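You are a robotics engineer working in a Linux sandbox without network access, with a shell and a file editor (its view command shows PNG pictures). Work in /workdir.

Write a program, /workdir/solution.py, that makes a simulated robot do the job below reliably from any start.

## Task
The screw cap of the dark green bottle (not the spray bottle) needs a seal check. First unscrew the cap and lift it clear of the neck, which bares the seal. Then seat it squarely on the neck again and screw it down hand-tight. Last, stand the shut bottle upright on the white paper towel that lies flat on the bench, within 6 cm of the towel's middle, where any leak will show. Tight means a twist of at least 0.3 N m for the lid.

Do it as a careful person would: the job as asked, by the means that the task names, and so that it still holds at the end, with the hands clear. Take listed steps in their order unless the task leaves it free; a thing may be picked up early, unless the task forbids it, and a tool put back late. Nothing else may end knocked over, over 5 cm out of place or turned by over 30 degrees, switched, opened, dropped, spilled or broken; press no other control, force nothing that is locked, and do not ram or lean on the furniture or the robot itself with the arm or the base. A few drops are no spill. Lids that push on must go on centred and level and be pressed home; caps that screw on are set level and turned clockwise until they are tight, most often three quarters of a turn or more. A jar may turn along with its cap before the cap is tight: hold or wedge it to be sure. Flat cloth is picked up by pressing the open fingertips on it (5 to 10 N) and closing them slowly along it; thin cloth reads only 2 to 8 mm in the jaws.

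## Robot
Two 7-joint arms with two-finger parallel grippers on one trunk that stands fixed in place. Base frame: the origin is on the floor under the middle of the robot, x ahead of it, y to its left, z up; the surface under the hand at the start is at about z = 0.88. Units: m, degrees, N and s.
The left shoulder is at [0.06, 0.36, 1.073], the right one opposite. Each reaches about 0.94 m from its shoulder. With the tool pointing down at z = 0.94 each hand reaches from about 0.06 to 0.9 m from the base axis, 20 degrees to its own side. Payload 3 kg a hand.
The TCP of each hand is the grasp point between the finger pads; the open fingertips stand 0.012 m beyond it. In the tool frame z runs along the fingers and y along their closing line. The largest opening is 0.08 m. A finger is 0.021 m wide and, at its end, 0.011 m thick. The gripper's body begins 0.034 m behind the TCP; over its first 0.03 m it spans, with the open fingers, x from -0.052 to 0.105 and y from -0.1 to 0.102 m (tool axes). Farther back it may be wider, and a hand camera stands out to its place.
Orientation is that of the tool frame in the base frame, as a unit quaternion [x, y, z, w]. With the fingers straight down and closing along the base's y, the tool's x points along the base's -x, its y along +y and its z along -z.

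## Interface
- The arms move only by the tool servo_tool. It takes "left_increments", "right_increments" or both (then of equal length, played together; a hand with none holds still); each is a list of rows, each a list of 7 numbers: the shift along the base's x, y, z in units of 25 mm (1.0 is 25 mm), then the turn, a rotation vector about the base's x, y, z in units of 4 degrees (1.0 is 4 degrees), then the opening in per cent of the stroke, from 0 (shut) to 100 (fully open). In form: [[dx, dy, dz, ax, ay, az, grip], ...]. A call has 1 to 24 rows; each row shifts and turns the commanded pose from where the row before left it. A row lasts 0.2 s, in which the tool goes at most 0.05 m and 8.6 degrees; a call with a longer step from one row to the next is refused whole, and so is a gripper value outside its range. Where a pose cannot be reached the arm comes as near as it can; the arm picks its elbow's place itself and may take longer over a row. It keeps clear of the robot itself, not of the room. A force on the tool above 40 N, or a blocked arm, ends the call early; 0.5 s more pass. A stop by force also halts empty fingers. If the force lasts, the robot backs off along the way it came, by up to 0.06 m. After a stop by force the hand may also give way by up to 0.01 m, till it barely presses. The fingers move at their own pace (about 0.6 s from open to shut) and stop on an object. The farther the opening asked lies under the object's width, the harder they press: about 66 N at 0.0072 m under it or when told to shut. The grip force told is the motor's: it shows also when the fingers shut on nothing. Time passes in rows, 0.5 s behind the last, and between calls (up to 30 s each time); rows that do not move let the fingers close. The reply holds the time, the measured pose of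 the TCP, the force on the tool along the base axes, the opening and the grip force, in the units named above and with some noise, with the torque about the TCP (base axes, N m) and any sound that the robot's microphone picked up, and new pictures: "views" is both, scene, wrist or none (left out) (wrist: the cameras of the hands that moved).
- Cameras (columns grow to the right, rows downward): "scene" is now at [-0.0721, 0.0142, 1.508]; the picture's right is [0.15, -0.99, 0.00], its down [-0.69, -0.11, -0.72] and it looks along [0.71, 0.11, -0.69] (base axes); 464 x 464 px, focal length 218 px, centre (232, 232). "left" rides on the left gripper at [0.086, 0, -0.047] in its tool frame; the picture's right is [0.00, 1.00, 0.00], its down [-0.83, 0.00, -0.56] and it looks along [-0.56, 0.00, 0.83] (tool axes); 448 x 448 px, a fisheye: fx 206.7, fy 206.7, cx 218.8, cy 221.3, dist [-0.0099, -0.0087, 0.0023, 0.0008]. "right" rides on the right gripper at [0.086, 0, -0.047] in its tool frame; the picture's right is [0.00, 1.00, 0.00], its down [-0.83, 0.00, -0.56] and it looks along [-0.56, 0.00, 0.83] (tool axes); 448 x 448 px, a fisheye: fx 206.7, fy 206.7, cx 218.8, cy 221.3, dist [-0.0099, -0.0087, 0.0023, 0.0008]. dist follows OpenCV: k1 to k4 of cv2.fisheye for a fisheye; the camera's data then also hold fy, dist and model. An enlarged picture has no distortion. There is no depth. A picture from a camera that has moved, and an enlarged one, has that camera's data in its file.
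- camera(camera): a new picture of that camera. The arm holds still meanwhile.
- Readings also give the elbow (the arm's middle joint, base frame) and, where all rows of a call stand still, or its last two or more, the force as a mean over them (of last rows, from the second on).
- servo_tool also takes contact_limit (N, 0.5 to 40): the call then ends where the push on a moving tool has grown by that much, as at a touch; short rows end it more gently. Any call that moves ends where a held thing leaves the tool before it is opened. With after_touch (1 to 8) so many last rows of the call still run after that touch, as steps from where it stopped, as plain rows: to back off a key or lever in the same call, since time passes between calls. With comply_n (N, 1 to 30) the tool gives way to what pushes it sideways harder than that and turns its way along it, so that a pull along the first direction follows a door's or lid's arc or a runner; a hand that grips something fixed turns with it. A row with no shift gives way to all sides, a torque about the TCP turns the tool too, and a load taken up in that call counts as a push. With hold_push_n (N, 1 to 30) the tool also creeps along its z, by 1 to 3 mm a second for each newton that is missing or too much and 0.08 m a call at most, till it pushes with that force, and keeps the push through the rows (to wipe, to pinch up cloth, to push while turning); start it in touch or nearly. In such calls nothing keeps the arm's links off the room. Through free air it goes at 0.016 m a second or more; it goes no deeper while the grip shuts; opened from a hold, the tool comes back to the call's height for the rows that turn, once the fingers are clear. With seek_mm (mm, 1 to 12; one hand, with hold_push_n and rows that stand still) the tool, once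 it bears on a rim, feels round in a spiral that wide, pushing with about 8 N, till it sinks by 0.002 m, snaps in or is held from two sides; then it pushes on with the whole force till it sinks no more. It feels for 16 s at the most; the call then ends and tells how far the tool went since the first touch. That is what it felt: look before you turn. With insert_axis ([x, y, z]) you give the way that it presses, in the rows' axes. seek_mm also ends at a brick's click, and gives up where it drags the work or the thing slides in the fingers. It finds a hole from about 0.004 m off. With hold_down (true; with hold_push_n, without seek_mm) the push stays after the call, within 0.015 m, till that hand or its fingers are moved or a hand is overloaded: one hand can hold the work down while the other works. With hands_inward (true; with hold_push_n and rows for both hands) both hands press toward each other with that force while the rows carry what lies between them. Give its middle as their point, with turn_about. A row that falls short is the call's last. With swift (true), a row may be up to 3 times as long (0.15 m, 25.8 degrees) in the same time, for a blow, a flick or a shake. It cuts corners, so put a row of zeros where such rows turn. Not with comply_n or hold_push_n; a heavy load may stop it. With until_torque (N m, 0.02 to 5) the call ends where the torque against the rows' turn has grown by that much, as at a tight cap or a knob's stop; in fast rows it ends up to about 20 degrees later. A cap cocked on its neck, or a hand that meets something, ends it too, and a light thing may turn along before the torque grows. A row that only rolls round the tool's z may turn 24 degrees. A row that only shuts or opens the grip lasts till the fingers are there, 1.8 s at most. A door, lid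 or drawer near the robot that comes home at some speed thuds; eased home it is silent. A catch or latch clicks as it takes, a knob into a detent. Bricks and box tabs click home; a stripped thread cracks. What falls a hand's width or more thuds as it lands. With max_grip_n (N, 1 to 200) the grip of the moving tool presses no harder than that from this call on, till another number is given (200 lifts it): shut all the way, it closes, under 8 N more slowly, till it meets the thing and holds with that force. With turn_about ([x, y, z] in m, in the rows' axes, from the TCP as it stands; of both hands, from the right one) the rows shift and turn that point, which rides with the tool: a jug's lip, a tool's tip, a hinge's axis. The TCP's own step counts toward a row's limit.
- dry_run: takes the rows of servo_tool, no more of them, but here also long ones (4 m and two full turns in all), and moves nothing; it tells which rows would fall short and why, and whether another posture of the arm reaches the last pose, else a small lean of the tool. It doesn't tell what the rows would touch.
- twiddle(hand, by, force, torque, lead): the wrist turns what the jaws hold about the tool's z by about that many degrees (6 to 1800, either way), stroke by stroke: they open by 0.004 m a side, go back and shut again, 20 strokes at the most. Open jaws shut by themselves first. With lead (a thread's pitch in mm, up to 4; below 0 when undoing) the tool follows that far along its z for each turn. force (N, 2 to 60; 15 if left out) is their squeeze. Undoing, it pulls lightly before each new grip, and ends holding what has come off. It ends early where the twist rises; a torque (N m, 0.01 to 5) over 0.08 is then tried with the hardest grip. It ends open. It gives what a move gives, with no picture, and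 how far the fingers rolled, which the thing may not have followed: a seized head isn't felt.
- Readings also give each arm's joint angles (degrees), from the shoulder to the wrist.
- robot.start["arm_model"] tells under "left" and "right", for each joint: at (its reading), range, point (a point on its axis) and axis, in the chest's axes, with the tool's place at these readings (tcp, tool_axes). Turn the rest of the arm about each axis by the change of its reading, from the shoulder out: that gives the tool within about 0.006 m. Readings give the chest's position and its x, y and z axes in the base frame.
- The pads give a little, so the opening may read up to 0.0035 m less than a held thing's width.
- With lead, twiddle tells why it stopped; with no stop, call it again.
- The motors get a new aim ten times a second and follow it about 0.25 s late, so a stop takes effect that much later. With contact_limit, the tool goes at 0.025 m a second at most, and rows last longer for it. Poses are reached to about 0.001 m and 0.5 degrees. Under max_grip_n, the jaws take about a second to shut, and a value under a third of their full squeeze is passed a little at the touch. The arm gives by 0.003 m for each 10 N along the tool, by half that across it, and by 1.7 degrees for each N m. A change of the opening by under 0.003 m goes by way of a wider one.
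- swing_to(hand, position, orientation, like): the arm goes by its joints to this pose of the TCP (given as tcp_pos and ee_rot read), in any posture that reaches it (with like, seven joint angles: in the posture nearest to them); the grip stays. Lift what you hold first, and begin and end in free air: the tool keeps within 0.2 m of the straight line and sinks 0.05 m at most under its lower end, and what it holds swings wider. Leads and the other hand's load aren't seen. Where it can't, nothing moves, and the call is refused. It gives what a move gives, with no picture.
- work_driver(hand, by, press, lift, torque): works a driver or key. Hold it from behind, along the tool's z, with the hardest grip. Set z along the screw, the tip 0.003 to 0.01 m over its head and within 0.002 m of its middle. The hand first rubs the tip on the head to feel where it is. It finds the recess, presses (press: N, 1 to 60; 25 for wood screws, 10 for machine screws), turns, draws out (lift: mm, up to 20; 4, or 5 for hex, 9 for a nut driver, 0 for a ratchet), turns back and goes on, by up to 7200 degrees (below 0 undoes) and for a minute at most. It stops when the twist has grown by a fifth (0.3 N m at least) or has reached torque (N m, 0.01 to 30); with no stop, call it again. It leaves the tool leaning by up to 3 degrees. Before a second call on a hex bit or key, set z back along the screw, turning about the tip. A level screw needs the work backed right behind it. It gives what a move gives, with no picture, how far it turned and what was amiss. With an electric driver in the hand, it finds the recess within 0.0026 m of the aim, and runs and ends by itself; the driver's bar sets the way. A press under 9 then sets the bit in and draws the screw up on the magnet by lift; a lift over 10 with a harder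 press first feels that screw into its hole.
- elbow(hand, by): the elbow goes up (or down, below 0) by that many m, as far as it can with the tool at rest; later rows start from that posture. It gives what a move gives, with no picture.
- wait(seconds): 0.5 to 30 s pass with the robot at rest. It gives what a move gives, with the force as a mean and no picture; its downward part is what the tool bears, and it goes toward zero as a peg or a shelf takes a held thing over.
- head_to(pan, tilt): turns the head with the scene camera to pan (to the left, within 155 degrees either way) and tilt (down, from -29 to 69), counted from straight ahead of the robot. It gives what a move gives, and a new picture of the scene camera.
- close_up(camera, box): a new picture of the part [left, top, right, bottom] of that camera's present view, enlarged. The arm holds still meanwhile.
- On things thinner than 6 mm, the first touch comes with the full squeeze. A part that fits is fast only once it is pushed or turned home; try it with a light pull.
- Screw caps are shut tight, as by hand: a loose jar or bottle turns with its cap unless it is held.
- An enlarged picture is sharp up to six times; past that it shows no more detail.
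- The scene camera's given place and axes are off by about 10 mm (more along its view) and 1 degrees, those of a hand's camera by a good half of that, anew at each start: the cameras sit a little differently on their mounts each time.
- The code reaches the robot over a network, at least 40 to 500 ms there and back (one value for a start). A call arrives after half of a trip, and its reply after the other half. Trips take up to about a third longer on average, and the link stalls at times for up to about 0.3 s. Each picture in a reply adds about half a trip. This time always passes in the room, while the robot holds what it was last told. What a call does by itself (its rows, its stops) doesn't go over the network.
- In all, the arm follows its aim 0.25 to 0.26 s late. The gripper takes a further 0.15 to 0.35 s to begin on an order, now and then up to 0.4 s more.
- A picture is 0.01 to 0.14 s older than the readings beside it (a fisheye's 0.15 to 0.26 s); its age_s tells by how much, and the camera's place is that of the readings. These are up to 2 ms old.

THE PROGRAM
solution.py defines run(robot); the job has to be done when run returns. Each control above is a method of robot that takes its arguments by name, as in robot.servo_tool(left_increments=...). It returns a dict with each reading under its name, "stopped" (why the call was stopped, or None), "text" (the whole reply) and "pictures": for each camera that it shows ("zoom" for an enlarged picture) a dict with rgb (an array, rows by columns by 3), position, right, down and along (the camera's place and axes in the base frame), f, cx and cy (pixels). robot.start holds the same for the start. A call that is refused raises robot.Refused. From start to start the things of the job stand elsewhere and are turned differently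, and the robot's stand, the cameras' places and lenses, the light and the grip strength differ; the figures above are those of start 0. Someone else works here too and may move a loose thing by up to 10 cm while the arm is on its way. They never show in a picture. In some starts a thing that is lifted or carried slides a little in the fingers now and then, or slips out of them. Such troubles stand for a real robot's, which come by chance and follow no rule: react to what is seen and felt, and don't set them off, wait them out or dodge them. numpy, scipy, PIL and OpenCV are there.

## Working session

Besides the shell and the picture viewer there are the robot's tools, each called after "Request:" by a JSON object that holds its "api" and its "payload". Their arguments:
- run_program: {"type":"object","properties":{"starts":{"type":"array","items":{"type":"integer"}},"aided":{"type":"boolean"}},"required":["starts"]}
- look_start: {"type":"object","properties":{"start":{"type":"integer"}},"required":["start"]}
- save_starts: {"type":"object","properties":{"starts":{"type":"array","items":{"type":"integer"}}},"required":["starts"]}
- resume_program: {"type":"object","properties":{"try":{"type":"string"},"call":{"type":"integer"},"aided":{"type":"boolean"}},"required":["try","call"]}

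Start 0 reads:
time_s: 0.0
left_tcp_pos: [0.5065, 0.1837, 1.3023]
left_ee_rot: [0.0, 1.0, 0.0, 0.0]
left_force: [0.5, 0.5, 0.1]
left_ft_torque: [0.0, -0.01, -0.02]
left_opening: 0.0801
left_grip_force: 0.0
left_joint angles: [12.8, -12.2, 7.5, 97.9, 1.6, 94.2, 20.2]
left_elbow: [0.0709, 0.3496, 1.3974]
right_tcp_pos: [0.6101, -0.2302, 1.2094]
right_ee_rot: [0.0, 1.0, 0.0, 0.0]
right_force: [-0.2, 0.2, -0.2]
right_ft_torque: [0.03, 0.0, -0.01]
right_opening: 0.0799
right_grip_force: 0.0
right_joint angles: [7.9, 0.5, 5.5, 97.5, -0.1, 81.9, 13.3]
right_elbow: [0.1419, -0.3413, 1.3889]
chest position: [0.0001, 0.0, 1.073]
chest axes: [[1.0, 0.0, 0.0], [0.0, 1.0, 0.0], [0.0, 0.0, 1.0]]
head pan, tilt: [8.8, 43.9]
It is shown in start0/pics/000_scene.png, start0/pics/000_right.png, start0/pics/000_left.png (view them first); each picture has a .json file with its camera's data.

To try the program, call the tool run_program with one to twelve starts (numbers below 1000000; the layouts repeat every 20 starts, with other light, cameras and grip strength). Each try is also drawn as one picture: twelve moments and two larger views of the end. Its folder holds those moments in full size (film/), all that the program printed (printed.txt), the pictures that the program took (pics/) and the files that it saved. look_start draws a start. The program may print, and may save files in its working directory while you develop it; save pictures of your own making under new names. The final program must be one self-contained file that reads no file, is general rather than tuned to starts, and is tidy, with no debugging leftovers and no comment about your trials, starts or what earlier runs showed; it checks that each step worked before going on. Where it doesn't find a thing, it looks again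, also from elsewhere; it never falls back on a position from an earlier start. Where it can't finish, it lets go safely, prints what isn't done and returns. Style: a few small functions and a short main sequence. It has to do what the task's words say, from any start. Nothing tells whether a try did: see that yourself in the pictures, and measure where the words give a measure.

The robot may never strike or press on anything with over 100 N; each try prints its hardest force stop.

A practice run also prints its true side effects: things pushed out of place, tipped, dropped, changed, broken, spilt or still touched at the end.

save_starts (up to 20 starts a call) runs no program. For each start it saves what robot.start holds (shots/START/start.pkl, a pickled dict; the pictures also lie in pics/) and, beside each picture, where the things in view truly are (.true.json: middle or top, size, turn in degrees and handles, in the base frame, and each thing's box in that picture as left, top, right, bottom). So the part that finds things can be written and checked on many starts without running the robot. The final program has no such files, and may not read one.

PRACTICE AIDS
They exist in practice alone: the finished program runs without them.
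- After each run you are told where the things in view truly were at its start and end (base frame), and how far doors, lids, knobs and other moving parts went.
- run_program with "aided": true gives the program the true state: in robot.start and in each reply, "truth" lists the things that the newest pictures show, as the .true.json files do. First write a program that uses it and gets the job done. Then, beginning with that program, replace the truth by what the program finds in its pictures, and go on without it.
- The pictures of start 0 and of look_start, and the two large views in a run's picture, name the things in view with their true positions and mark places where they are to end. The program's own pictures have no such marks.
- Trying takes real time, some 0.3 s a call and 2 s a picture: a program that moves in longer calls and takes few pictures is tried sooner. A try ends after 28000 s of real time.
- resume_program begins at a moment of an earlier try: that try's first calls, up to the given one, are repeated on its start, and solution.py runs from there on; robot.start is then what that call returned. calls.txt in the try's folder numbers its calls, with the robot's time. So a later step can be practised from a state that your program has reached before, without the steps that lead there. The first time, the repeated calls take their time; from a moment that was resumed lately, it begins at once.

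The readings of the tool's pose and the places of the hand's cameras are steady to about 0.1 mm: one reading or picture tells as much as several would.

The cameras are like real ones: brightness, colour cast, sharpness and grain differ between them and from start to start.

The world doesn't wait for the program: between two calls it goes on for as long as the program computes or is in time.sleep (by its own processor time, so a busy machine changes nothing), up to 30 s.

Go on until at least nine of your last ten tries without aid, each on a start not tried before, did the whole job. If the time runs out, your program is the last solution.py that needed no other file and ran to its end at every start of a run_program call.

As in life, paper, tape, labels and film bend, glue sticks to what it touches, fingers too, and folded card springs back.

```bash
cd /workdir; ls -laR . | head -50; cat start0/pics/*.json; nproc; free -g; python3 -c "import sys, numpy, scipy, cv2, PIL; print(sys.version, numpy.__version__, scipy.__version__, cv2.__version__, PIL.__version__)"; pip list 2>/dev/null
```

```text
.:
total 16
drwxr-xr-x  4 agent agent 4096 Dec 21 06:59 .
drwxr-xr-x 22 root  root  4096 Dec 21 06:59 ..
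drwxr-xr-x  2 agent agent 4096 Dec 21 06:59 pics
drwxr-xr-x  3 agent agent 4096 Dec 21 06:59 start0

./pics:
total 8
drwxr-xr-x 2 agent agent 4096 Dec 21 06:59 .
drwxr-xr-x 4 agent agent 4096 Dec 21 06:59 ..

./start0:
total 12
drwxr-xr-x 3 agent agent 4096 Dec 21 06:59 .
drwxr-xr-x 4 agent agent 4096 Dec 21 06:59 ..
drwxr-xr-x 2 agent agent 4096 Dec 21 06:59 pics

./start0/pics:
total 840
drwxr-xr-x 2 agent agent   4096 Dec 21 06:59 .
drwxr-xr-x 3 agent agent   4096 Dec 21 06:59 ..
-rw-r--r-- 1 agent agent    269 Jan  1  1970 000_left.json
-rw-r--r-- 1 agent agent 259807 Jan  1  1970 000_left.png
-rw-r--r-- 1 agent agent    274 Jan  1  1970 000_right.json
-rw-r--r-- 1 agent agent 261063 Jan  1  1970 000_right.png
-rw-r--r-- 1 agent agent    195 Jan  1  1970 000_scene.json
-rw-r--r-- 1 agent agent 313084 Jan  1  1970 000_scene.png
{"position": [0.4207, 0.1847, 1.35], "right": [-0.001, 1.0, 0.0002], "down": [0.8273, 0.0007, 0.5618], "along": [0.5618, 0.0007, -0.8273], "f": 206.7, "cx": 218.8, "cy": 221.3, "fy": 206.7, "dist": [-0.0099, -0.0087, 0.0023, 0.0008], "model": "fisheye", "age_s": 0.176}{"position": [0.5247, -0.231, 1.2573], "right": [-0.0007, 1.0, -0.0008], "down": [0.8268, 0.0011, 0.5624], "along": [0.5624, -0.0002, -0.8268], "f": 206.7, "cx": 218.8, "cy": 221.3, "fy": 206.7, "dist": [-0.0099, -0.0087, 0.0023, 0.0008], "model": "fisheye", "age_s": 0.182}{"position": [-0.0721, 0.0142, 1.508], "right": [0.1526, -0.9883, 0.0], "down": [-0.6859, -0.1059, -0.72], "along": [0.7115, 0.1099, -0.694], "f": 218.1, "cx": 232.0, "cy": 232.0, "age_s": 0.039}2
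               total        used        free      shared  buff/cache   available
Mem:               3           0           3           0           0           3
Swap:              0           0           0
3.13.15 (main, Aug  5 2026, 12:25:43) [GCC 15.3.0] 2.3.5 1.16.1 4.12.0 12.3.0
```

View /workdir/start0/pics/000_scene.png

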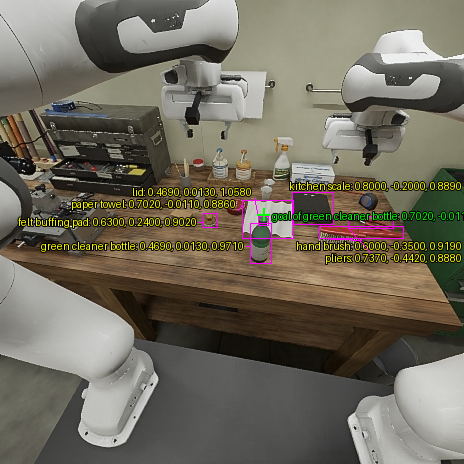

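View /workdir/start0/pics/000_right.png

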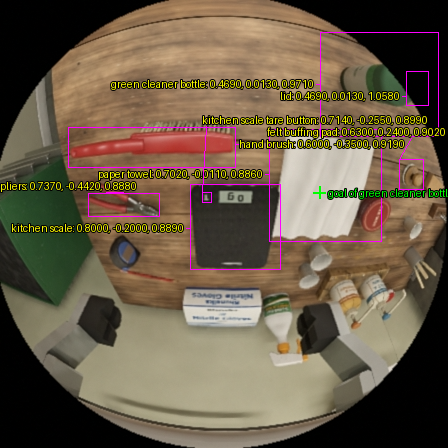

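View /workdir/start0/pics/000_left.png

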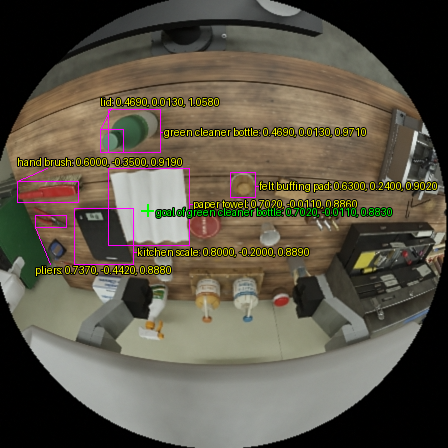

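Request:
{"api": "save_starts", "payload": {"starts": [0,1,2,3,4,5,6,7,8,9,10,11,12,13,14,15,16,17,18,19]}}

```text
shots/0: start.pkl, pics/000_scene.true.json, pics/000_right.true.json, pics/000_left.true.json
shots/1: start.pkl, pics/000_scene.true.json, pics/000_right.true.json, pics/000_left.true.json
shots/2: start.pkl, pics/000_scene.true.json, pics/000_right.true.json, pics/000_left.true.json
shots/3: start.pkl, pics/000_scene.true.json, pics/000_right.true.json, pics/000_left.true.json
shots/4: start.pkl, pics/000_scene.true.json, pics/000_right.true.json, pics/000_left.true.json
shots/5: start.pkl, pics/000_scene.true.json, pics/000_right.true.json, pics/000_left.true.json
shots/6: start.pkl, pics/000_scene.true.json, pics/000_right.true.json, pics/000_left.true.json
shots/7: start.pkl, pics/000_scene.true.json, pics/000_right.true.json, pics/000_left.true.json
shots/8: start.pkl, pics/000_scene.true.json, pics/000_right.true.json, pics/000_left.true.json
shots/9: start.pkl, pics/000_scene.true.json, pics/000_right.true.json, pics/000_left.true.json
shots/10: start.pkl, pics/000_scene.true.json, pics/000_right.true.json, pics/000_left.true.json
shots/11: start.pkl, pics/000_scene.true.json, pics/000_right.true.json, pics/000_left.true.json
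shots/12: start.pkl, pics/000_scene.true.json, pics/000_right.true.json, pics/000_left.true.json
shots/13: start.pkl, pics/000_scene.true.json, pics/000_right.true.json, pics/000_left.true.json
shots/14: start.pkl, pics/000_scene.true.json, pics/000_right.true.json, pics/000_left.true.json
shots/15: start.pkl, pics/000_scene.true.json, pics/000_right.true.json, pics/000_left.true.json
shots/16: start.pkl, pics/000_scene.true.json, pics/000_right.true.json, pics/000_left.true.json
shots/17: start.pkl, pics/000_scene.true.json, pics/000_right.true.json, pics/000_left.true.json
shots/18: start.pkl, pics/000_scene.true.json, pics/000_right.true.json, pics/000_left.true.json
shots/19: start.pkl, pics/000_scene.true.json, pics/000_right.true.json, pics/000_left.true.json
```

```bash
cd /workdir; ls -R shots/0; cat shots/0/pics/000_scene.true.json; echo; python3 -c "
import pickle
d=pickle.load(open('shots/0/start.pkl','rb'))
for k,v in d.items():
    if k=='pictures':
        for c,p in v.items():
            print(c,{a:(b if a!='rgb' else b.shape) for a,b in p.items()})
    else: print(k,':',v)
"
```

```text
shots/0:
pics
start.pkl

shots/0/pics:
000_left.json
000_left.png
000_left.true.json
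000_right.json
000_right.png
000_right.true.json
000_scene.json
000_scene.png
000_scene.true.json
{"time_s": 0.0, "things": [{"name": "green cleaner bottle", "centre": [0.469, 0.013, 0.971], "size": [0.064, 0.064, 0.183], "yaw": -45.0, "tilt": 0, "foot_top_z": [0.88, 1.063], "box": [250, 223, 271, 263]}, {"name": "paper towel", "centre": [0.702, -0.011, 0.886], "corners": [[0.816, 0.091, 0.886], [0.586, 0.092, 0.88], [0.589, -0.113, 0.88], [0.818, -0.115, 0.889]], "top_z": 0.897, "box": [242, 200, 293, 238]}, {"name": "hand brush", "centre": [0.6, -0.35, 0.919], "size": [0.284, 0.036, 0.078], "yaw": 88.0, "tilt": 0, "foot_top_z": [0.88, 0.958], "handles": [[0.597, -0.434, 0.943]], "box": [319, 226, 403, 238]}, {"name": "lid", "centre": [0.469, 0.013, 1.058], "size": [0.03, 0.03, 0.016], "yaw": -45.0, "tilt": 0, "foot_top_z": [1.05, 1.066], "box": [258, 216, 268, 225]}, {"name": "kitchen scale tare button", "centre": [0.714, -0.255, 0.899], "handles": [[0.714, -0.255, 0.901]], "moves": "slides", "axis": [0.0, 0.0, -1.0], "now": -0.0, "shut_open": [0.0, 0.002]}, {"name": "kitchen scale", "centre": [0.8, -0.2, 0.889], "size": [0.17, 0.22, 0.018], "yaw": -90.0, "tilt": 0, "foot_top_z": [0.88, 0.898], "box": [292, 192, 333, 224]}, {"name": "pliers", "centre": [0.737, -0.442, 0.888], "size": [0.173, 0.04, 0.016], "yaw": 70.0, "tilt": 1, "foot_top_z": [0.878, 0.897], "handles": [[0.716, -0.477, 0.887]], "box": [348, 216, 393, 228]}, {"name": "felt buffing pad", "centre": [0.63, 0.24, 0.902], "size": [0.06, 0.06, 0.044], "yaw": 0.0, "tilt": 0, "foot_top_z": [0.88, 0.924], "box": [203, 213, 217, 227]}]}
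stopped : None
text : time_s: 0.0
left_tcp_pos: [0.5065, 0.1837, 1.3023]
left_ee_rot: [0.0, 1.0, 0.0, 0.0]
left_force: [0.5, 0.5, 0.1]
left_ft_torque: [0.0, -0.01, -0.02]
left_opening: 0.0801
left_grip_force: 0.0
left_joint angles: [12.8, -12.2, 7.5, 97.9, 1.6, 94.2, 20.2]
left_elbow: [0.0709, 0.3496, 1.3974]
right_tcp_pos: [0.6101, -0.2302, 1.2094]
right_ee_rot: [0.0, 1.0, 0.0, 0.0]
right_force: [-0.2, 0.2, -0.2]
right_ft_torque: [0.03, 0.0, -0.01]
right_opening: 0.0799
right_grip_force: 0.0
right_joint angles: [7.9, 0.5, 5.5, 97.5, -0.1, 81.9, 13.3]
right_elbow: [0.1419, -0.3413, 1.3889]
chest position: [0.0001, 0.0, 1.073]
chest axes: [[1.0, 0.0, 0.0], [0.0, 1.0, 0.0], [0.0, 0.0, 1.0]]
head pan, tilt: [8.8, 43.9]
time_s : 0.0
left_tcp_pos : [0.5065, 0.1837, 1.3023]
left_ee_rot : [0.0, 1.0, 0.0, 0.0]
left_force : [0.5, 0.5, 0.1]
left_ft_torque : [0.0, -0.01, -0.02]
left_opening : 0.0801
left_grip_force : 0.0
left_joint angles : [12.8, -12.2, 7.5, 97.9, 1.6, 94.2, 20.2]
left_elbow : [0.0709, 0.3496, 1.3974]
right_tcp_pos : [0.6101, -0.2302, 1.2094]
right_ee_rot : [0.0, 1.0, 0.0, 0.0]
right_force : [-0.2, 0.2, -0.2]
right_ft_torque : [0.03, 0.0, -0.01]
right_opening : 0.0799
right_grip_force : 0.0
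right_joint angles : [7.9, 0.5, 5.5, 97.5, -0.1, 81.9, 13.3]
right_elbow : [0.1419, -0.3413, 1.3889]
chest position : [0.0001, 0.0, 1.073]
chest axes : [[1.0, 0.0, 0.0], [0.0, 1.0, 0.0], [0.0, 0.0, 1.0]]
head pan, tilt : [8.8, 43.9]
scene {'position': array([-0.0721,  0.0142,  1.508 ]), 'right': array([ 0.1526, -0.9883,  0.    ]), 'down': array([-0.6859, -0.1059, -0.72  ]), 'along': array([ 0.7115,  0.1099, -0.694 ]), 'f': 218.1, 'cx': 232.0, 'cy': 232.0, 'age_s': 0.039, 'rgb': (464, 464, 3)}
right {'position': array([ 0.5247, -0.231 ,  1.2573]), 'right': array([-7.e-04,  1.e+00, -8.e-04]), 'down': array([0.8268, 0.0011, 0.5624]), 'along': array([ 5.624e-01, -2.000e-04, -8.268e-01]), 'f': 206.7, 'cx': 218.8, 'cy': 221.3, 'fy': 206.7, 'dist': array([-0.0099, -0.0087,  0.0023,  0.0008]), 'model': 'fisheye', 'age_s': 0.182, 'rgb': (448, 448, 3)}
left {'position': array([0.4207, 0.1847, 1.35  ]), 'right': array([-1.e-03,  1.e+00,  2.e-04]), 'down': array([8.273e-01, 7.000e-04, 5.618e-01]), 'along': array([ 5.618e-01,  7.000e-04, -8.273e-01]), 'f': 206.7, 'cx': 218.8, 'cy': 221.3, 'fy': 206.7, 'dist': array([-0.0099, -0.0087,  0.0023,  0.0008]), 'model': 'fisheye', 'age_s': 0.176, 'rgb': (448, 448, 3)}
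arm_model : {'left': {'at': [12.82, -12.16, 7.46, 97.9, 1.57, 94.17, 20.23], 'range': [[-164.0, 164.0], [-99.0, 99.0], [-164.0, 164.0], [6.0, 174.0], [-164.0, 164.0], [-33.0, 179.0], [-209.0, 119.0]], 'point': [[0.06, 0.36, 0.0], [0.06, 0.36, 0.0], [-0.0049, 0.3748, 0.3089], [0.0707, 0.3466, 0.3261], [0.4236, 0.2141, 0.4363], [0.4236, 0.2141, 0.4363], [0.5062, 0.1837, 0.3292]], 'axis': [[0.0, 0.0, -1.0], [0.2219, 0.9751, 0.0], [0.2054, -0.0468, -0.9776], [0.3438, 0.9387, 0.0274], [-0.9358, 0.3449, -0.0726], [0.3458, 0.9383, 0.0], [0.0001, 0.0, 1.0]], 'slides': [False, False, False, False, False, False, False], 'tcp': [0.5062, 0.1837, 0.2292], 'tool_axes': [[-1.0, 0.0, 0.0001], [0.0, 1.0, 0.0], [-0.0001, 0.0, -1.0]]}, 'right': {'at': [7.86, 0.53, 5.46, 97.52, -0.1, 81.92, 13.35], 'range': [[-164.0, 164.0], [-99.0, 99.0], [-164.0, 164.0], [6.0, 174.0], [-164.0, 164.0], [-33.0, 179.0], [-209.0, 119.0]], 'point': [[0.06, -0.36, 0.0], [0.06, -0.36, 0.0], [0.0629, -0.3596, 0.316], [0.1432, -0.3406, 0.3152], [0.5244, -0.2504, 0.3432], [0.5244, -0.2504, 0.3432], [0.6101, -0.2301, 0.2362]], 'axis': [[0.0, 0.0, 1.0], [-0.1367, 0.9906, 0.0], [0.0091, 0.0013, 1.0], [-0.2304, 0.9731, 0.0009], [0.9635, 0.2282, -0.14], [-0.2306, 0.973, -0.0008], [0.0007, -0.0007, -1.0]], 'slides': [False, False, False, False, False, False, False], 'tcp': [0.6102, -0.2302, 0.1362], 'tool_axes': [[-1.0, 0.0003, -0.0007], [0.0003, 1.0, -0.0007], [0.0007, -0.0007, -1.0]]}}
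```

```bash
cd /workdir; python3 -c "
import pickle,json,glob
for s in range(20):
    d=pickle.load(open(f'shots/{s}/start.pkl','rb'))
    th={}
    for c in ('scene','left','right'):
        for t in json.load(open(f'shots/{s}/pics/000_{c}.true.json'))['things']:
            th.setdefault(t['name'],t)
    print('==',s,d['left_tcp_pos'],d['right_tcp_pos'],d['head pan, tilt'],d['chest position'],d['pictures']['scene']['position'],d['pictures']['scene']['f'],d['pictures']['left']['f'],d['left_ee_rot'])
    for n,t in th.items():
        print('   ',n,t['centre'],t.get('size'),t.get('yaw'),t.get('foot_top_z'),t.get('corners',''),t.get('top_z',''))
"
python3 -c "
from PIL import Image
for k in range(0,20,6):
    im=Image.new('RGB',(464*3,464*2))
    for i in range(6):
        if k+i<20: im.paste(Image.open(f'/workdir/shots/{k+i}/pics/000_scene.png'),((i%3)*464,(i//3)*464))
    im.save(f'/workdir/pics/m{k}.png')
"
```

```text
== 0 [0.5065, 0.1837, 1.3023] [0.6101, -0.2302, 1.2094] [8.8, 43.9] [0.0001, 0.0, 1.073] [-0.0721  0.0142  1.508 ] 218.1 206.7 [0.0, 1.0, 0.0, 0.0]
    green cleaner bottle [0.469, 0.013, 0.971] [0.064, 0.064, 0.183] -45.0 [0.88, 1.063]  
    paper towel [0.702, -0.011, 0.886] None None None [[0.816, 0.091, 0.886], [0.586, 0.092, 0.88], [0.589, -0.113, 0.88], [0.818, -0.115, 0.889]] 0.897
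    hand brush [0.6, -0.35, 0.919] [0.284, 0.036, 0.078] 88.0 [0.88, 0.958]  
    lid [0.469, 0.013, 1.058] [0.03, 0.03, 0.016] -45.0 [1.05, 1.066]  
    kitchen scale tare button [0.714, -0.255, 0.899] None None None  
    kitchen scale [0.8, -0.2, 0.889] [0.17, 0.22, 0.018] -90.0 [0.88, 0.898]  
    pliers [0.737, -0.442, 0.888] [0.173, 0.04, 0.016] 70.0 [0.878, 0.897]  
    felt buffing pad [0.63, 0.24, 0.902] [0.06, 0.06, 0.044] 0.0 [0.88, 0.924]  
== 1 [0.5175, 0.1074, 1.2017] [0.5713, -0.3067, 1.2316] [3.9, 46.4] [-0.0, 0.0001, 1.073] [-0.0736  0.0061  1.5042] 194.8 206.7 [0.0, 1.0, 0.0, 0.0]
    green cleaner bottle [0.541, -0.086, 0.971] [0.064, 0.064, 0.183] -170.0 [0.88, 1.063]  
    paper towel [0.702, -0.011, 0.886] None None None [[0.816, 0.091, 0.886], [0.586, 0.092, 0.88], [0.589, -0.113, 0.88], [0.818, -0.115, 0.889]] 0.897
    lid [0.541, -0.086, 1.058] [0.03, 0.03, 0.016] -170.0 [1.05, 1.066]  
    hand brush [0.6, -0.35, 0.919] [0.284, 0.036, 0.078] 88.0 [0.88, 0.958]  
    felt buffing pad [0.63, 0.24, 0.902] [0.06, 0.06, 0.044] 0.0 [0.88, 0.924]  
    wax tin lid [0.74, 0.14, 0.905] [0.092, 0.092, 0.011] 0.0 [0.9, 0.911]  
    tin of cue wax [0.74, 0.14, 0.892] [0.09, 0.09, 0.024] 0.0 [0.88, 0.904]  
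    pliers [0.737, -0.442, 0.888] [0.173, 0.04, 0.016] 70.0 [0.878, 0.897]  
    kitchen scale [0.8, -0.2, 0.889] [0.17, 0.22, 0.018] -90.0 [0.88, 0.898]  
    cork sanding block [0.64, 0.37, 0.893] [0.09, 0.048, 0.026] 75.0 [0.88, 0.906]  
    mixing cup [0.77, 0.32, 0.905] [0.055, 0.054, 0.051] 0.0 [0.88, 0.931]  
== 2 [0.5551, 0.1929, 1.2542] [0.5865, -0.31, 1.2051] [1.1, 48.5] [0.0001, -0.0, 1.0731] [-0.0757  0.0017  1.5008] 211.1 206.7 [0.0, 1.0, 0.0, 0.0]
    green cleaner bottle [0.451, -0.071, 0.971] [0.064, 0.064, 0.183] 173.0 [0.88, 1.063]  
    paper towel [0.802, 0.039, 0.886] None None None [[0.916, 0.141, 0.886], [0.686, 0.142, 0.88], [0.689, -0.063, 0.88], [0.918, -0.065, 0.889]] 0.897
    hand brush [0.7, -0.3, 0.919] [0.284, 0.036, 0.078] 88.0 [0.88, 0.958]  
    lid [0.451, -0.071, 1.058] [0.03, 0.03, 0.016] 173.0 [1.05, 1.066]  
    felt buffing pad [0.73, 0.29, 0.902] [0.06, 0.06, 0.044] 0.0 [0.88, 0.924]  
    pliers [0.837, -0.392, 0.888] [0.173, 0.04, 0.016] 70.0 [0.878, 0.897]  
    wax tin lid [0.84, 0.19, 0.905] [0.092, 0.092, 0.011] 0.0 [0.9, 0.911]  
== 3 [0.6088, 0.1184, 1.2336] [0.4458, -0.2718, 1.2881] [2.2, 39.1] [0.0, -0.0, 1.0728] [-0.0667  0.0037  1.5161] 194.2 206.7 [0.0, 1.0, 0.0, 0.0]
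    green cleaner bottle [0.549, -0.138, 0.971] [0.064, 0.064, 0.183] -44.0 [0.88, 1.063]  
    paper towel [0.802, 0.039, 0.886] None None None [[0.916, 0.141, 0.886], [0.686, 0.142, 0.88], [0.689, -0.063, 0.88], [0.918, -0.065, 0.889]] 0.897
    lid [0.549, -0.138, 1.058] [0.03, 0.03, 0.016] -44.0 [1.05, 1.066]  
    felt buffing pad [0.73, 0.29, 0.902] [0.06, 0.06, 0.044] 0.0 [0.88, 0.924]  
    wax tin lid [0.84, 0.19, 0.905] [0.092, 0.092, 0.011] 0.0 [0.9, 0.911]  
    tin of cue wax [0.84, 0.19, 0.892] [0.09, 0.09, 0.024] 0.0 [0.88, 0.904]  
    hand brush [0.7, -0.3, 0.919] [0.284, 0.036, 0.078] 88.0 [0.88, 0.958]  
== 4 [0.4627, 0.4748, 1.2702] [0.4844, -0.0266, 1.2847] [21.6, 43.3] [-0.0002, 0.0001, 1.0729] [-0.0769  0.0345  1.5091] 213.5 206.7 [0.0, 1.0, 0.0, 0.0]
    green cleaner bottle [0.411, 0.218, 0.971] [0.064, 0.064, 0.183] -134.0 [0.88, 1.063]  
    paper towel [0.702, 0.089, 0.886] None None None [[0.816, 0.191, 0.886], [0.586, 0.192, 0.88], [0.589, -0.013, 0.88], [0.818, -0.015, 0.889]] 0.897
    lid [0.411, 0.218, 1.058] [0.03, 0.03, 0.016] -134.0 [1.05, 1.066]  
    hand brush [0.6, -0.25, 0.919] [0.284, 0.036, 0.078] 88.0 [0.88, 0.958]  
    cork sanding block [0.64, 0.47, 0.893] [0.09, 0.048, 0.026] 75.0 [0.88, 0.906]  
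    clamp jaw [0.472, 0.824, 1.02] None None None  
    felt buffing pad [0.63, 0.34, 0.902] [0.06, 0.06, 0.044] 0.0 [0.88, 0.924]  
    steel joint pin [0.72, 0.551, 0.926] [0.009, 0.009, 0.076] 0.0 [0.888, 0.964]  
    spring clamp [0.472, 0.824, 0.995] [0.085, 0.01, 0.017] -73.0 [0.987, 1.004]  
    brass joint pin [0.72, 0.603, 0.926] [0.009, 0.009, 0.076] 0.0 [0.888, 0.964]  
== 5 [0.488, 0.2192, 1.2051] [0.5032, -0.294, 1.2905] [-1.8, 51.0] [-0.0001, -0.0001, 1.0729] [-0.0784 -0.0026  1.4971] 188.3 206.7 [0.0, 1.0, 0.0, 0.0]
    green cleaner bottle [0.486, -0.074, 0.971] [0.064, 0.064, 0.183] 78.0 [0.88, 1.063]  
    paper towel [0.752, 0.039, 0.886] None None None [[0.866, 0.141, 0.886], [0.636, 0.142, 0.88], [0.639, -0.063, 0.88], [0.868, -0.065, 0.889]] 0.897
    lid [0.486, -0.074, 1.058] [0.03, 0.03, 0.016] 77.0 [1.05, 1.066]  
    felt buffing pad [0.68, 0.29, 0.902] [0.06, 0.06, 0.044] 0.0 [0.88, 0.924]  
    hand brush [0.65, -0.3, 0.919] [0.284, 0.036, 0.078] 88.0 [0.88, 0.958]  
    cork sanding block [0.69, 0.42, 0.893] [0.09, 0.048, 0.026] 75.0 [0.88, 0.906]  
    wax tin lid [0.79, 0.19, 0.905] [0.092, 0.092, 0.011] 0.0 [0.9, 0.911]  
    tin of cue wax [0.79, 0.19, 0.892] [0.09, 0.09, 0.024] 0.0 [0.88, 0.904]  
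== 6 [0.5109, 0.3254, 1.2368] [0.5414, -0.22, 1.2117] [13.8, 41.5] [-0.0001, 0.0, 1.0729] [-0.0715  0.0227  1.5121] 236.4 206.7 [0.0, 1.0, 0.0, 0.0]
    green cleaner bottle [0.481, 0.02, 0.971] [0.064, 0.064, 0.183] -35.0 [0.88, 1.063]  
    paper towel [0.752, 0.089, 0.886] None None None [[0.866, 0.191, 0.886], [0.636, 0.192, 0.88], [0.639, -0.013, 0.88], [0.868, -0.015, 0.889]] 0.897
    lid [0.481, 0.02, 1.058] [0.03, 0.03, 0.016] -35.0 [1.05, 1.066]  
    hand brush [0.65, -0.25, 0.919] [0.284, 0.036, 0.078] 88.0 [0.88, 0.958]  
    felt buffing pad [0.68, 0.34, 0.902] [0.06, 0.06, 0.044] 0.0 [0.88, 0.924]  
    cork sanding block [0.69, 0.47, 0.893] [0.09, 0.048, 0.026] 75.0 [0.88, 0.906]  
    pliers [0.787, -0.342, 0.888] [0.173, 0.04, 0.016] 70.0 [0.878, 0.897]  
    wax tin lid [0.79, 0.24, 0.905] [0.092, 0.092, 0.011] 0.0 [0.9, 0.911]  
== 7 [0.5776, 0.0932, 1.1944] [0.5991, -0.3042, 1.2288] [-2.9, 27.9] [-0.0001, 0.0, 1.0728] [-0.0595 -0.0054  1.5359] 176.0 206.7 [0.0, 1.0, 0.0, 0.0]
    green cleaner bottle [0.548, -0.171, 0.971] [0.064, 0.064, 0.183] 154.0 [0.88, 1.063]  
    paper towel [0.752, 0.039, 0.886] None None None [[0.866, 0.141, 0.886], [0.636, 0.142, 0.88], [0.639, -0.063, 0.88], [0.868, -0.065, 0.889]] 0.897
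    lid [0.548, -0.171, 1.058] [0.03, 0.03, 0.016] 153.0 [1.05, 1.066]  
    hand brush [0.65, -0.3, 0.919] [0.284, 0.036, 0.078] 88.0 [0.88, 0.958]  
    wax tin lid [0.79, 0.19, 0.905] [0.092, 0.092, 0.011] 0.0 [0.9, 0.911]  
    felt buffing pad [0.68, 0.29, 0.902] [0.06, 0.06, 0.044] 0.0 [0.88, 0.924]  
    kitchen scale tare button [0.764, -0.205, 0.899] None None None  
    tin of cue wax [0.79, 0.19, 0.892] [0.09, 0.09, 0.024] 0.0 [0.88, 0.904]  
    pliers [0.787, -0.392, 0.888] [0.173, 0.04, 0.016] 70.0 [0.878, 0.897]  
    mixing cup [0.91, 0.06, 0.905] [0.055, 0.054, 0.051] 0.0 [0.88, 0.931]  
    kitchen scale [0.85, -0.15, 0.889] [0.17, 0.22, 0.018] -90.0 [0.88, 0.898]  
== 8 [0.4949, 0.2051, 1.1976] [0.5645, -0.1895, 1.239] [-13.0, 39.9] [-0.0001, 0.0001, 1.073] [-0.0698 -0.0218  1.5148] 173.7 206.7 [0.0, 1.0, 0.0, 0.0]
    green cleaner bottle [0.419, 0.019, 0.971] [0.064, 0.064, 0.183] -55.0 [0.88, 1.063]  
    paper towel [0.752, 0.039, 0.886] None None None [[0.866, 0.141, 0.886], [0.636, 0.142, 0.88], [0.639, -0.063, 0.88], [0.868, -0.065, 0.889]] 0.897
    lid [0.419, 0.019, 1.058] [0.03, 0.03, 0.016] -55.0 [1.05, 1.066]  
    hand brush [0.65, -0.3, 0.919] [0.284, 0.036, 0.078] 88.0 [0.88, 0.958]  
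    felt buffing pad [0.68, 0.29, 0.902] [0.06, 0.06, 0.044] 0.0 [0.88, 0.924]  
    wax tin lid [0.79, 0.19, 0.905] [0.092, 0.092, 0.011] 0.0 [0.9, 0.911]  
    cork sanding block [0.69, 0.42, 0.893] [0.09, 0.048, 0.026] 75.0 [0.88, 0.906]  
    tin of cue wax [0.79, 0.19, 0.892] [0.09, 0.09, 0.024] 0.0 [0.88, 0.904]  
== 9 [0.5725, 0.1213, 1.295] [0.5169, -0.2944, 1.2938] [-0.8, 33.1] [-0.0, 0.0001, 1.0729] [-6.2400e-02 -1.4000e-03  1.5265e+00] 200.0 206.7 [0.0, 1.0, 0.0, 0.0]
    green cleaner bottle [0.568, -0.128, 0.971] [0.064, 0.064, 0.183] 47.0 [0.88, 1.063]  
    paper towel [0.752, 0.039, 0.886] None None None [[0.866, 0.141, 0.886], [0.636, 0.142, 0.88], [0.639, -0.063, 0.88], [0.868, -0.065, 0.889]] 0.897
    lid [0.568, -0.128, 1.058] [0.03, 0.03, 0.016] 47.0 [1.05, 1.066]  
    hand brush [0.65, -0.3, 0.919] [0.284, 0.036, 0.078] 88.0 [0.88, 0.958]  
    felt buffing pad [0.68, 0.29, 0.902] [0.06, 0.06, 0.044] 0.0 [0.88, 0.924]  
    wax tin lid [0.79, 0.19, 0.905] [0.092, 0.092, 0.011] 0.0 [0.9, 0.911]  
== 10 [0.5911, 0.1918, 1.2431] [0.5137, -0.3454, 1.1979] [-5.1, 38.7] [-0.0, -0.0001, 1.073] [-0.0667 -0.0086  1.5169] 224.7 206.7 [0.0, 1.0, 0.0, 0.0]
    green cleaner bottle [0.475, -0.16, 0.971] [0.064, 0.064, 0.183] -176.0 [0.88, 1.063]  
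    paper towel [0.752, 0.089, 0.886] None None None [[0.866, 0.191, 0.886], [0.636, 0.192, 0.88], [0.639, -0.013, 0.88], [0.868, -0.015, 0.889]] 0.897
    lid [0.475, -0.16, 1.058] [0.03, 0.03, 0.016] -176.0 [1.05, 1.066]  
    hand brush [0.65, -0.25, 0.919] [0.284, 0.036, 0.078] 88.0 [0.88, 0.958]  
    felt buffing pad [0.68, 0.34, 0.902] [0.06, 0.06, 0.044] 0.0 [0.88, 0.924]  
    wax tin lid [0.79, 0.24, 0.905] [0.092, 0.092, 0.011] 0.0 [0.9, 0.911]  
    tin of cue wax [0.79, 0.24, 0.892] [0.09, 0.09, 0.024] 0.0 [0.88, 0.904]  
    pliers [0.787, -0.342, 0.888] [0.173, 0.04, 0.016] 70.0 [0.878, 0.897]  
== 11 [0.4671, 0.1315, 1.2935] [0.4917, -0.1732, 1.2982] [2.0, 31.6] [-0.0, 0.0001, 1.0729] [-0.0615  0.0035  1.5292] 203.8 206.7 [0.0, 1.0, 0.0, 0.0]
    green cleaner bottle [0.582, -0.021, 0.971] [0.064, 0.064, 0.183] -14.0 [0.88, 1.063]  
    paper towel [0.802, -0.011, 0.886] None None None [[0.916, 0.091, 0.886], [0.686, 0.092, 0.88], [0.689, -0.113, 0.88], [0.918, -0.115, 0.889]] 0.897
    lid [0.582, -0.021, 1.058] [0.03, 0.03, 0.016] -14.0 [1.05, 1.066]  
    hand brush [0.7, -0.35, 0.919] [0.284, 0.036, 0.078] 88.0 [0.88, 0.958]  
== 12 [0.6029, 0.2158, 1.242] [0.5584, -0.3015, 1.3009] [7.2, 39.3] [0.0001, 0.0001, 1.073] [-0.0676  0.0122  1.5158] 208.7 206.7 [0.0, 1.0, 0.0, 0.0]
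    green cleaner bottle [0.564, -0.139, 0.971] [0.064, 0.064, 0.183] -29.0 [0.88, 1.063]  
    paper towel [0.752, -0.011, 0.886] None None None [[0.866, 0.091, 0.886], [0.636, 0.092, 0.88], [0.639, -0.113, 0.88], [0.868, -0.115, 0.889]] 0.897
    lid [0.564, -0.139, 1.058] [0.03, 0.03, 0.016] -29.0 [1.05, 1.066]  
    felt buffing pad [0.68, 0.24, 0.902] [0.06, 0.06, 0.044] 0.0 [0.88, 0.924]  
    hand brush [0.65, -0.35, 0.919] [0.284, 0.036, 0.078] 88.0 [0.88, 0.958]  
    wax tin lid [0.79, 0.14, 0.905] [0.092, 0.092, 0.011] 0.0 [0.9, 0.911]  
    cork sanding block [0.69, 0.37, 0.893] [0.09, 0.048, 0.026] 75.0 [0.88, 0.906]  
    tin of cue wax [0.79, 0.14, 0.892] [0.09, 0.09, 0.024] 0.0 [0.88, 0.904]  
    mixing cup [0.82, 0.32, 0.905] [0.055, 0.054, 0.051] 0.0 [0.88, 0.931]  
    steel joint pin [0.77, 0.451, 0.926] [0.009, 0.009, 0.076] 0.0 [0.888, 0.964]  
== 13 [0.5541, 0.0798, 1.2307] [0.4456, -0.3368, 1.2967] [-2.5, 43.4] [-0.0, -0.0001, 1.0731] [-0.0705 -0.0041  1.5091] 203.4 206.7 [0.0, 1.0, 0.0, 0.0]
    green cleaner bottle [0.614, -0.279, 0.971] [0.064, 0.064, 0.183] 1.0 [0.88, 1.063]  
    paper towel [0.802, -0.011, 0.886] None None None [[0.916, 0.091, 0.886], [0.686, 0.092, 0.88], [0.689, -0.113, 0.88], [0.918, -0.115, 0.889]] 0.897
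    lid [0.614, -0.279, 1.058] [0.03, 0.03, 0.016] 0.0 [1.05, 1.066]  
    felt buffing pad [0.73, 0.24, 0.902] [0.06, 0.06, 0.044] 0.0 [0.88, 0.924]  
    wax tin lid [0.84, 0.14, 0.905] [0.092, 0.092, 0.011] 0.0 [0.9, 0.911]  
    hand brush [0.7, -0.35, 0.919] [0.284, 0.036, 0.078] 88.0 [0.88, 0.958]  
    tin of cue wax [0.84, 0.14, 0.892] [0.09, 0.09, 0.024] 0.0 [0.88, 0.904]  
== 14 [0.6008, 0.1895, 1.2891] [0.6032, -0.3103, 1.2846] [6.0, 45.8] [0.0, -0.0001, 1.073] [-0.0733  0.0095  1.505 ] 203.5 206.7 [0.0, 1.0, 0.0, 0.0]
    green cleaner bottle [0.599, -0.073, 0.971] [0.064, 0.064, 0.183] 89.0 [0.88, 1.063]  
    paper towel [0.802, 0.039, 0.886] None None None [[0.916, 0.141, 0.886], [0.686, 0.142, 0.88], [0.689, -0.063, 0.88], [0.918, -0.065, 0.889]] 0.897
    lid [0.599, -0.073, 1.058] [0.03, 0.03, 0.016] 89.0 [1.05, 1.066]  
    hand brush [0.7, -0.3, 0.919] [0.284, 0.036, 0.078] 88.0 [0.88, 0.958]  
    felt buffing pad [0.73, 0.29, 0.902] [0.06, 0.06, 0.044] 0.0 [0.88, 0.924]  
    wax tin lid [0.84, 0.19, 0.905] [0.092, 0.092, 0.011] 0.0 [0.9, 0.911]  
== 15 [0.459, 0.1568, 1.2724] [0.5425, -0.216, 1.3031] [15.3, 30.7] [0.0001, 0.0, 1.0731] [-0.0646  0.0272  1.5308] 215.6 206.7 [0.0, 1.0, 0.0, 0.0]
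    green cleaner bottle [0.581, -0.026, 0.971] [0.064, 0.064, 0.183] -59.0 [0.88, 1.063]  
    paper towel [0.752, 0.089, 0.886] None None None [[0.866, 0.191, 0.886], [0.636, 0.192, 0.88], [0.639, -0.013, 0.88], [0.868, -0.015, 0.889]] 0.897
    lid [0.581, -0.026, 1.058] [0.03, 0.03, 0.016] -59.0 [1.05, 1.066]  
    hand brush [0.65, -0.25, 0.919] [0.284, 0.036, 0.078] 88.0 [0.88, 0.958]  
== 16 [0.571, 0.3547, 1.1951] [0.5315, -0.1309, 1.2055] [-2.4, 37.3] [0.0001, -0.0002, 1.073] [-0.0653 -0.0041  1.5192] 179.1 206.7 [0.0, 1.0, 0.0, 0.0]
    green cleaner bottle [0.485, 0.132, 0.971] [0.064, 0.064, 0.183] -90.0 [0.88, 1.063]  
    paper towel [0.752, 0.039, 0.886] None None None [[0.866, 0.141, 0.886], [0.636, 0.142, 0.88], [0.639, -0.063, 0.88], [0.868, -0.065, 0.889]] 0.897
    lid [0.485, 0.132, 1.058] [0.03, 0.03, 0.016] -90.0 [1.05, 1.066]  
    hand brush [0.65, -0.3, 0.919] [0.284, 0.036, 0.078] 88.0 [0.88, 0.958]  
    felt buffing pad [0.68, 0.29, 0.902] [0.06, 0.06, 0.044] 0.0 [0.88, 0.924]  
    cork sanding block [0.69, 0.42, 0.893] [0.09, 0.048, 0.026] 75.0 [0.88, 0.906]  
    steel joint pin [0.77, 0.501, 0.926] [0.009, 0.009, 0.076] 0.0 [0.888, 0.964]  
    mixing cup [0.82, 0.37, 0.905] [0.055, 0.054, 0.051] 0.0 [0.88, 0.931]  
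    brass joint pin [0.77, 0.553, 0.926] [0.009, 0.009, 0.076] 0.0 [0.888, 0.964]  
    kitchen scale tare button [0.764, -0.205, 0.899] None None None  
    wax tin lid [0.79, 0.19, 0.905] [0.092, 0.092, 0.011] 0.0 [0.9, 0.911]  
    drilled pin block [0.77, 0.54, 0.894] [0.044, 0.116, 0.028] 0.0 [0.88, 0.908]  
    tin of cue wax [0.79, 0.19, 0.892] [0.09, 0.09, 0.024] 0.0 [0.88, 0.904]  
    kitchen scale [0.85, -0.15, 0.889] [0.17, 0.22, 0.018] -90.0 [0.88, 0.898]  
== 17 [0.5458, 0.2421, 1.2385] [0.6164, -0.2896, 1.298] [-8.8, 35.1] [0.0001, 0.0001, 1.0731] [-0.0648 -0.0153  1.523 ] 202.4 206.7 [0.0, 1.0, 0.0, 0.0]
    green cleaner bottle [0.425, 0.028, 0.971] [0.064, 0.064, 0.183] -97.0 [0.88, 1.063]  
    paper towel [0.752, 0.039, 0.886] None None None [[0.866, 0.141, 0.886], [0.636, 0.142, 0.88], [0.639, -0.063, 0.88], [0.868, -0.065, 0.889]] 0.897
    lid [0.425, 0.028, 1.058] [0.03, 0.03, 0.016] -97.0 [1.05, 1.066]  
    hand brush [0.65, -0.3, 0.919] [0.284, 0.036, 0.078] 88.0 [0.88, 0.958]  
    felt buffing pad [0.68, 0.29, 0.902] [0.06, 0.06, 0.044] 0.0 [0.88, 0.924]  
    wax tin lid [0.79, 0.19, 0.905] [0.092, 0.092, 0.011] 0.0 [0.9, 0.911]  
    cork sanding block [0.69, 0.42, 0.893] [0.09, 0.048, 0.026] 75.0 [0.88, 0.906]  
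    tin of cue wax [0.79, 0.19, 0.892] [0.09, 0.09, 0.024] 0.0 [0.88, 0.904]  
== 18 [0.5392, 0.3682, 1.2458] [0.4762, -0.0928, 1.2255] [0.0, 35.1] [0.0001, 0.0001, 1.0731] [-0.0636  0.      1.523 ] 176.6 206.7 [0.0, 1.0, 0.0, 0.0]
    green cleaner bottle [0.514, 0.125, 0.971] [0.064, 0.064, 0.183] -40.0 [0.88, 1.063]  
    paper towel [0.752, 0.039, 0.886] None None None [[0.866, 0.141, 0.886], [0.636, 0.142, 0.88], [0.639, -0.063, 0.88], [0.868, -0.065, 0.889]] 0.897
    lid [0.514, 0.125, 1.058] [0.03, 0.03, 0.016] -40.0 [1.05, 1.066]  
    hand brush [0.65, -0.3, 0.919] [0.284, 0.036, 0.078] 88.0 [0.88, 0.958]  
    felt buffing pad [0.68, 0.29, 0.902] [0.06, 0.06, 0.044] 0.0 [0.88, 0.924]  
    cork sanding block [0.69, 0.42, 0.893] [0.09, 0.048, 0.026] 75.0 [0.88, 0.906]  
    steel joint pin [0.77, 0.501, 0.926] [0.009, 0.009, 0.076] 0.0 [0.888, 0.964]  
    brass joint pin [0.77, 0.553, 0.926] [0.009, 0.009, 0.076] 0.0 [0.888, 0.964]  
    mixing cup [0.82, 0.37, 0.905] [0.055, 0.054, 0.051] 0.0 [0.88, 0.931]  
== 19 [0.4965, 0.1758, 1.2164] [0.5642, -0.2825, 1.2793] [5.3, 33.6] [0.0001, -0.0001, 1.0731] [-0.0631  0.0094  1.5256] 190.8 206.7 [0.0, 1.0, 0.0, 0.0]
    green cleaner bottle [0.485, -0.016, 0.971] [0.064, 0.064, 0.183] -81.0 [0.88, 1.063]  
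    paper towel [0.802, -0.011, 0.886] None None None [[0.916, 0.091, 0.886], [0.686, 0.092, 0.88], [0.689, -0.113, 0.88], [0.918, -0.115, 0.889]] 0.897
    lid [0.485, -0.016, 1.058] [0.03, 0.03, 0.016] -81.0 [1.05, 1.066]  
    hand brush [0.7, -0.35, 0.919] [0.284, 0.036, 0.078] 88.0 [0.88, 0.958]  
    felt buffing pad [0.73, 0.24, 0.902] [0.06, 0.06, 0.044] 0.0 [0.88, 0.924]  
    cork sanding block [0.74, 0.37, 0.893] [0.09, 0.048, 0.026] 75.0 [0.88, 0.906]  
```

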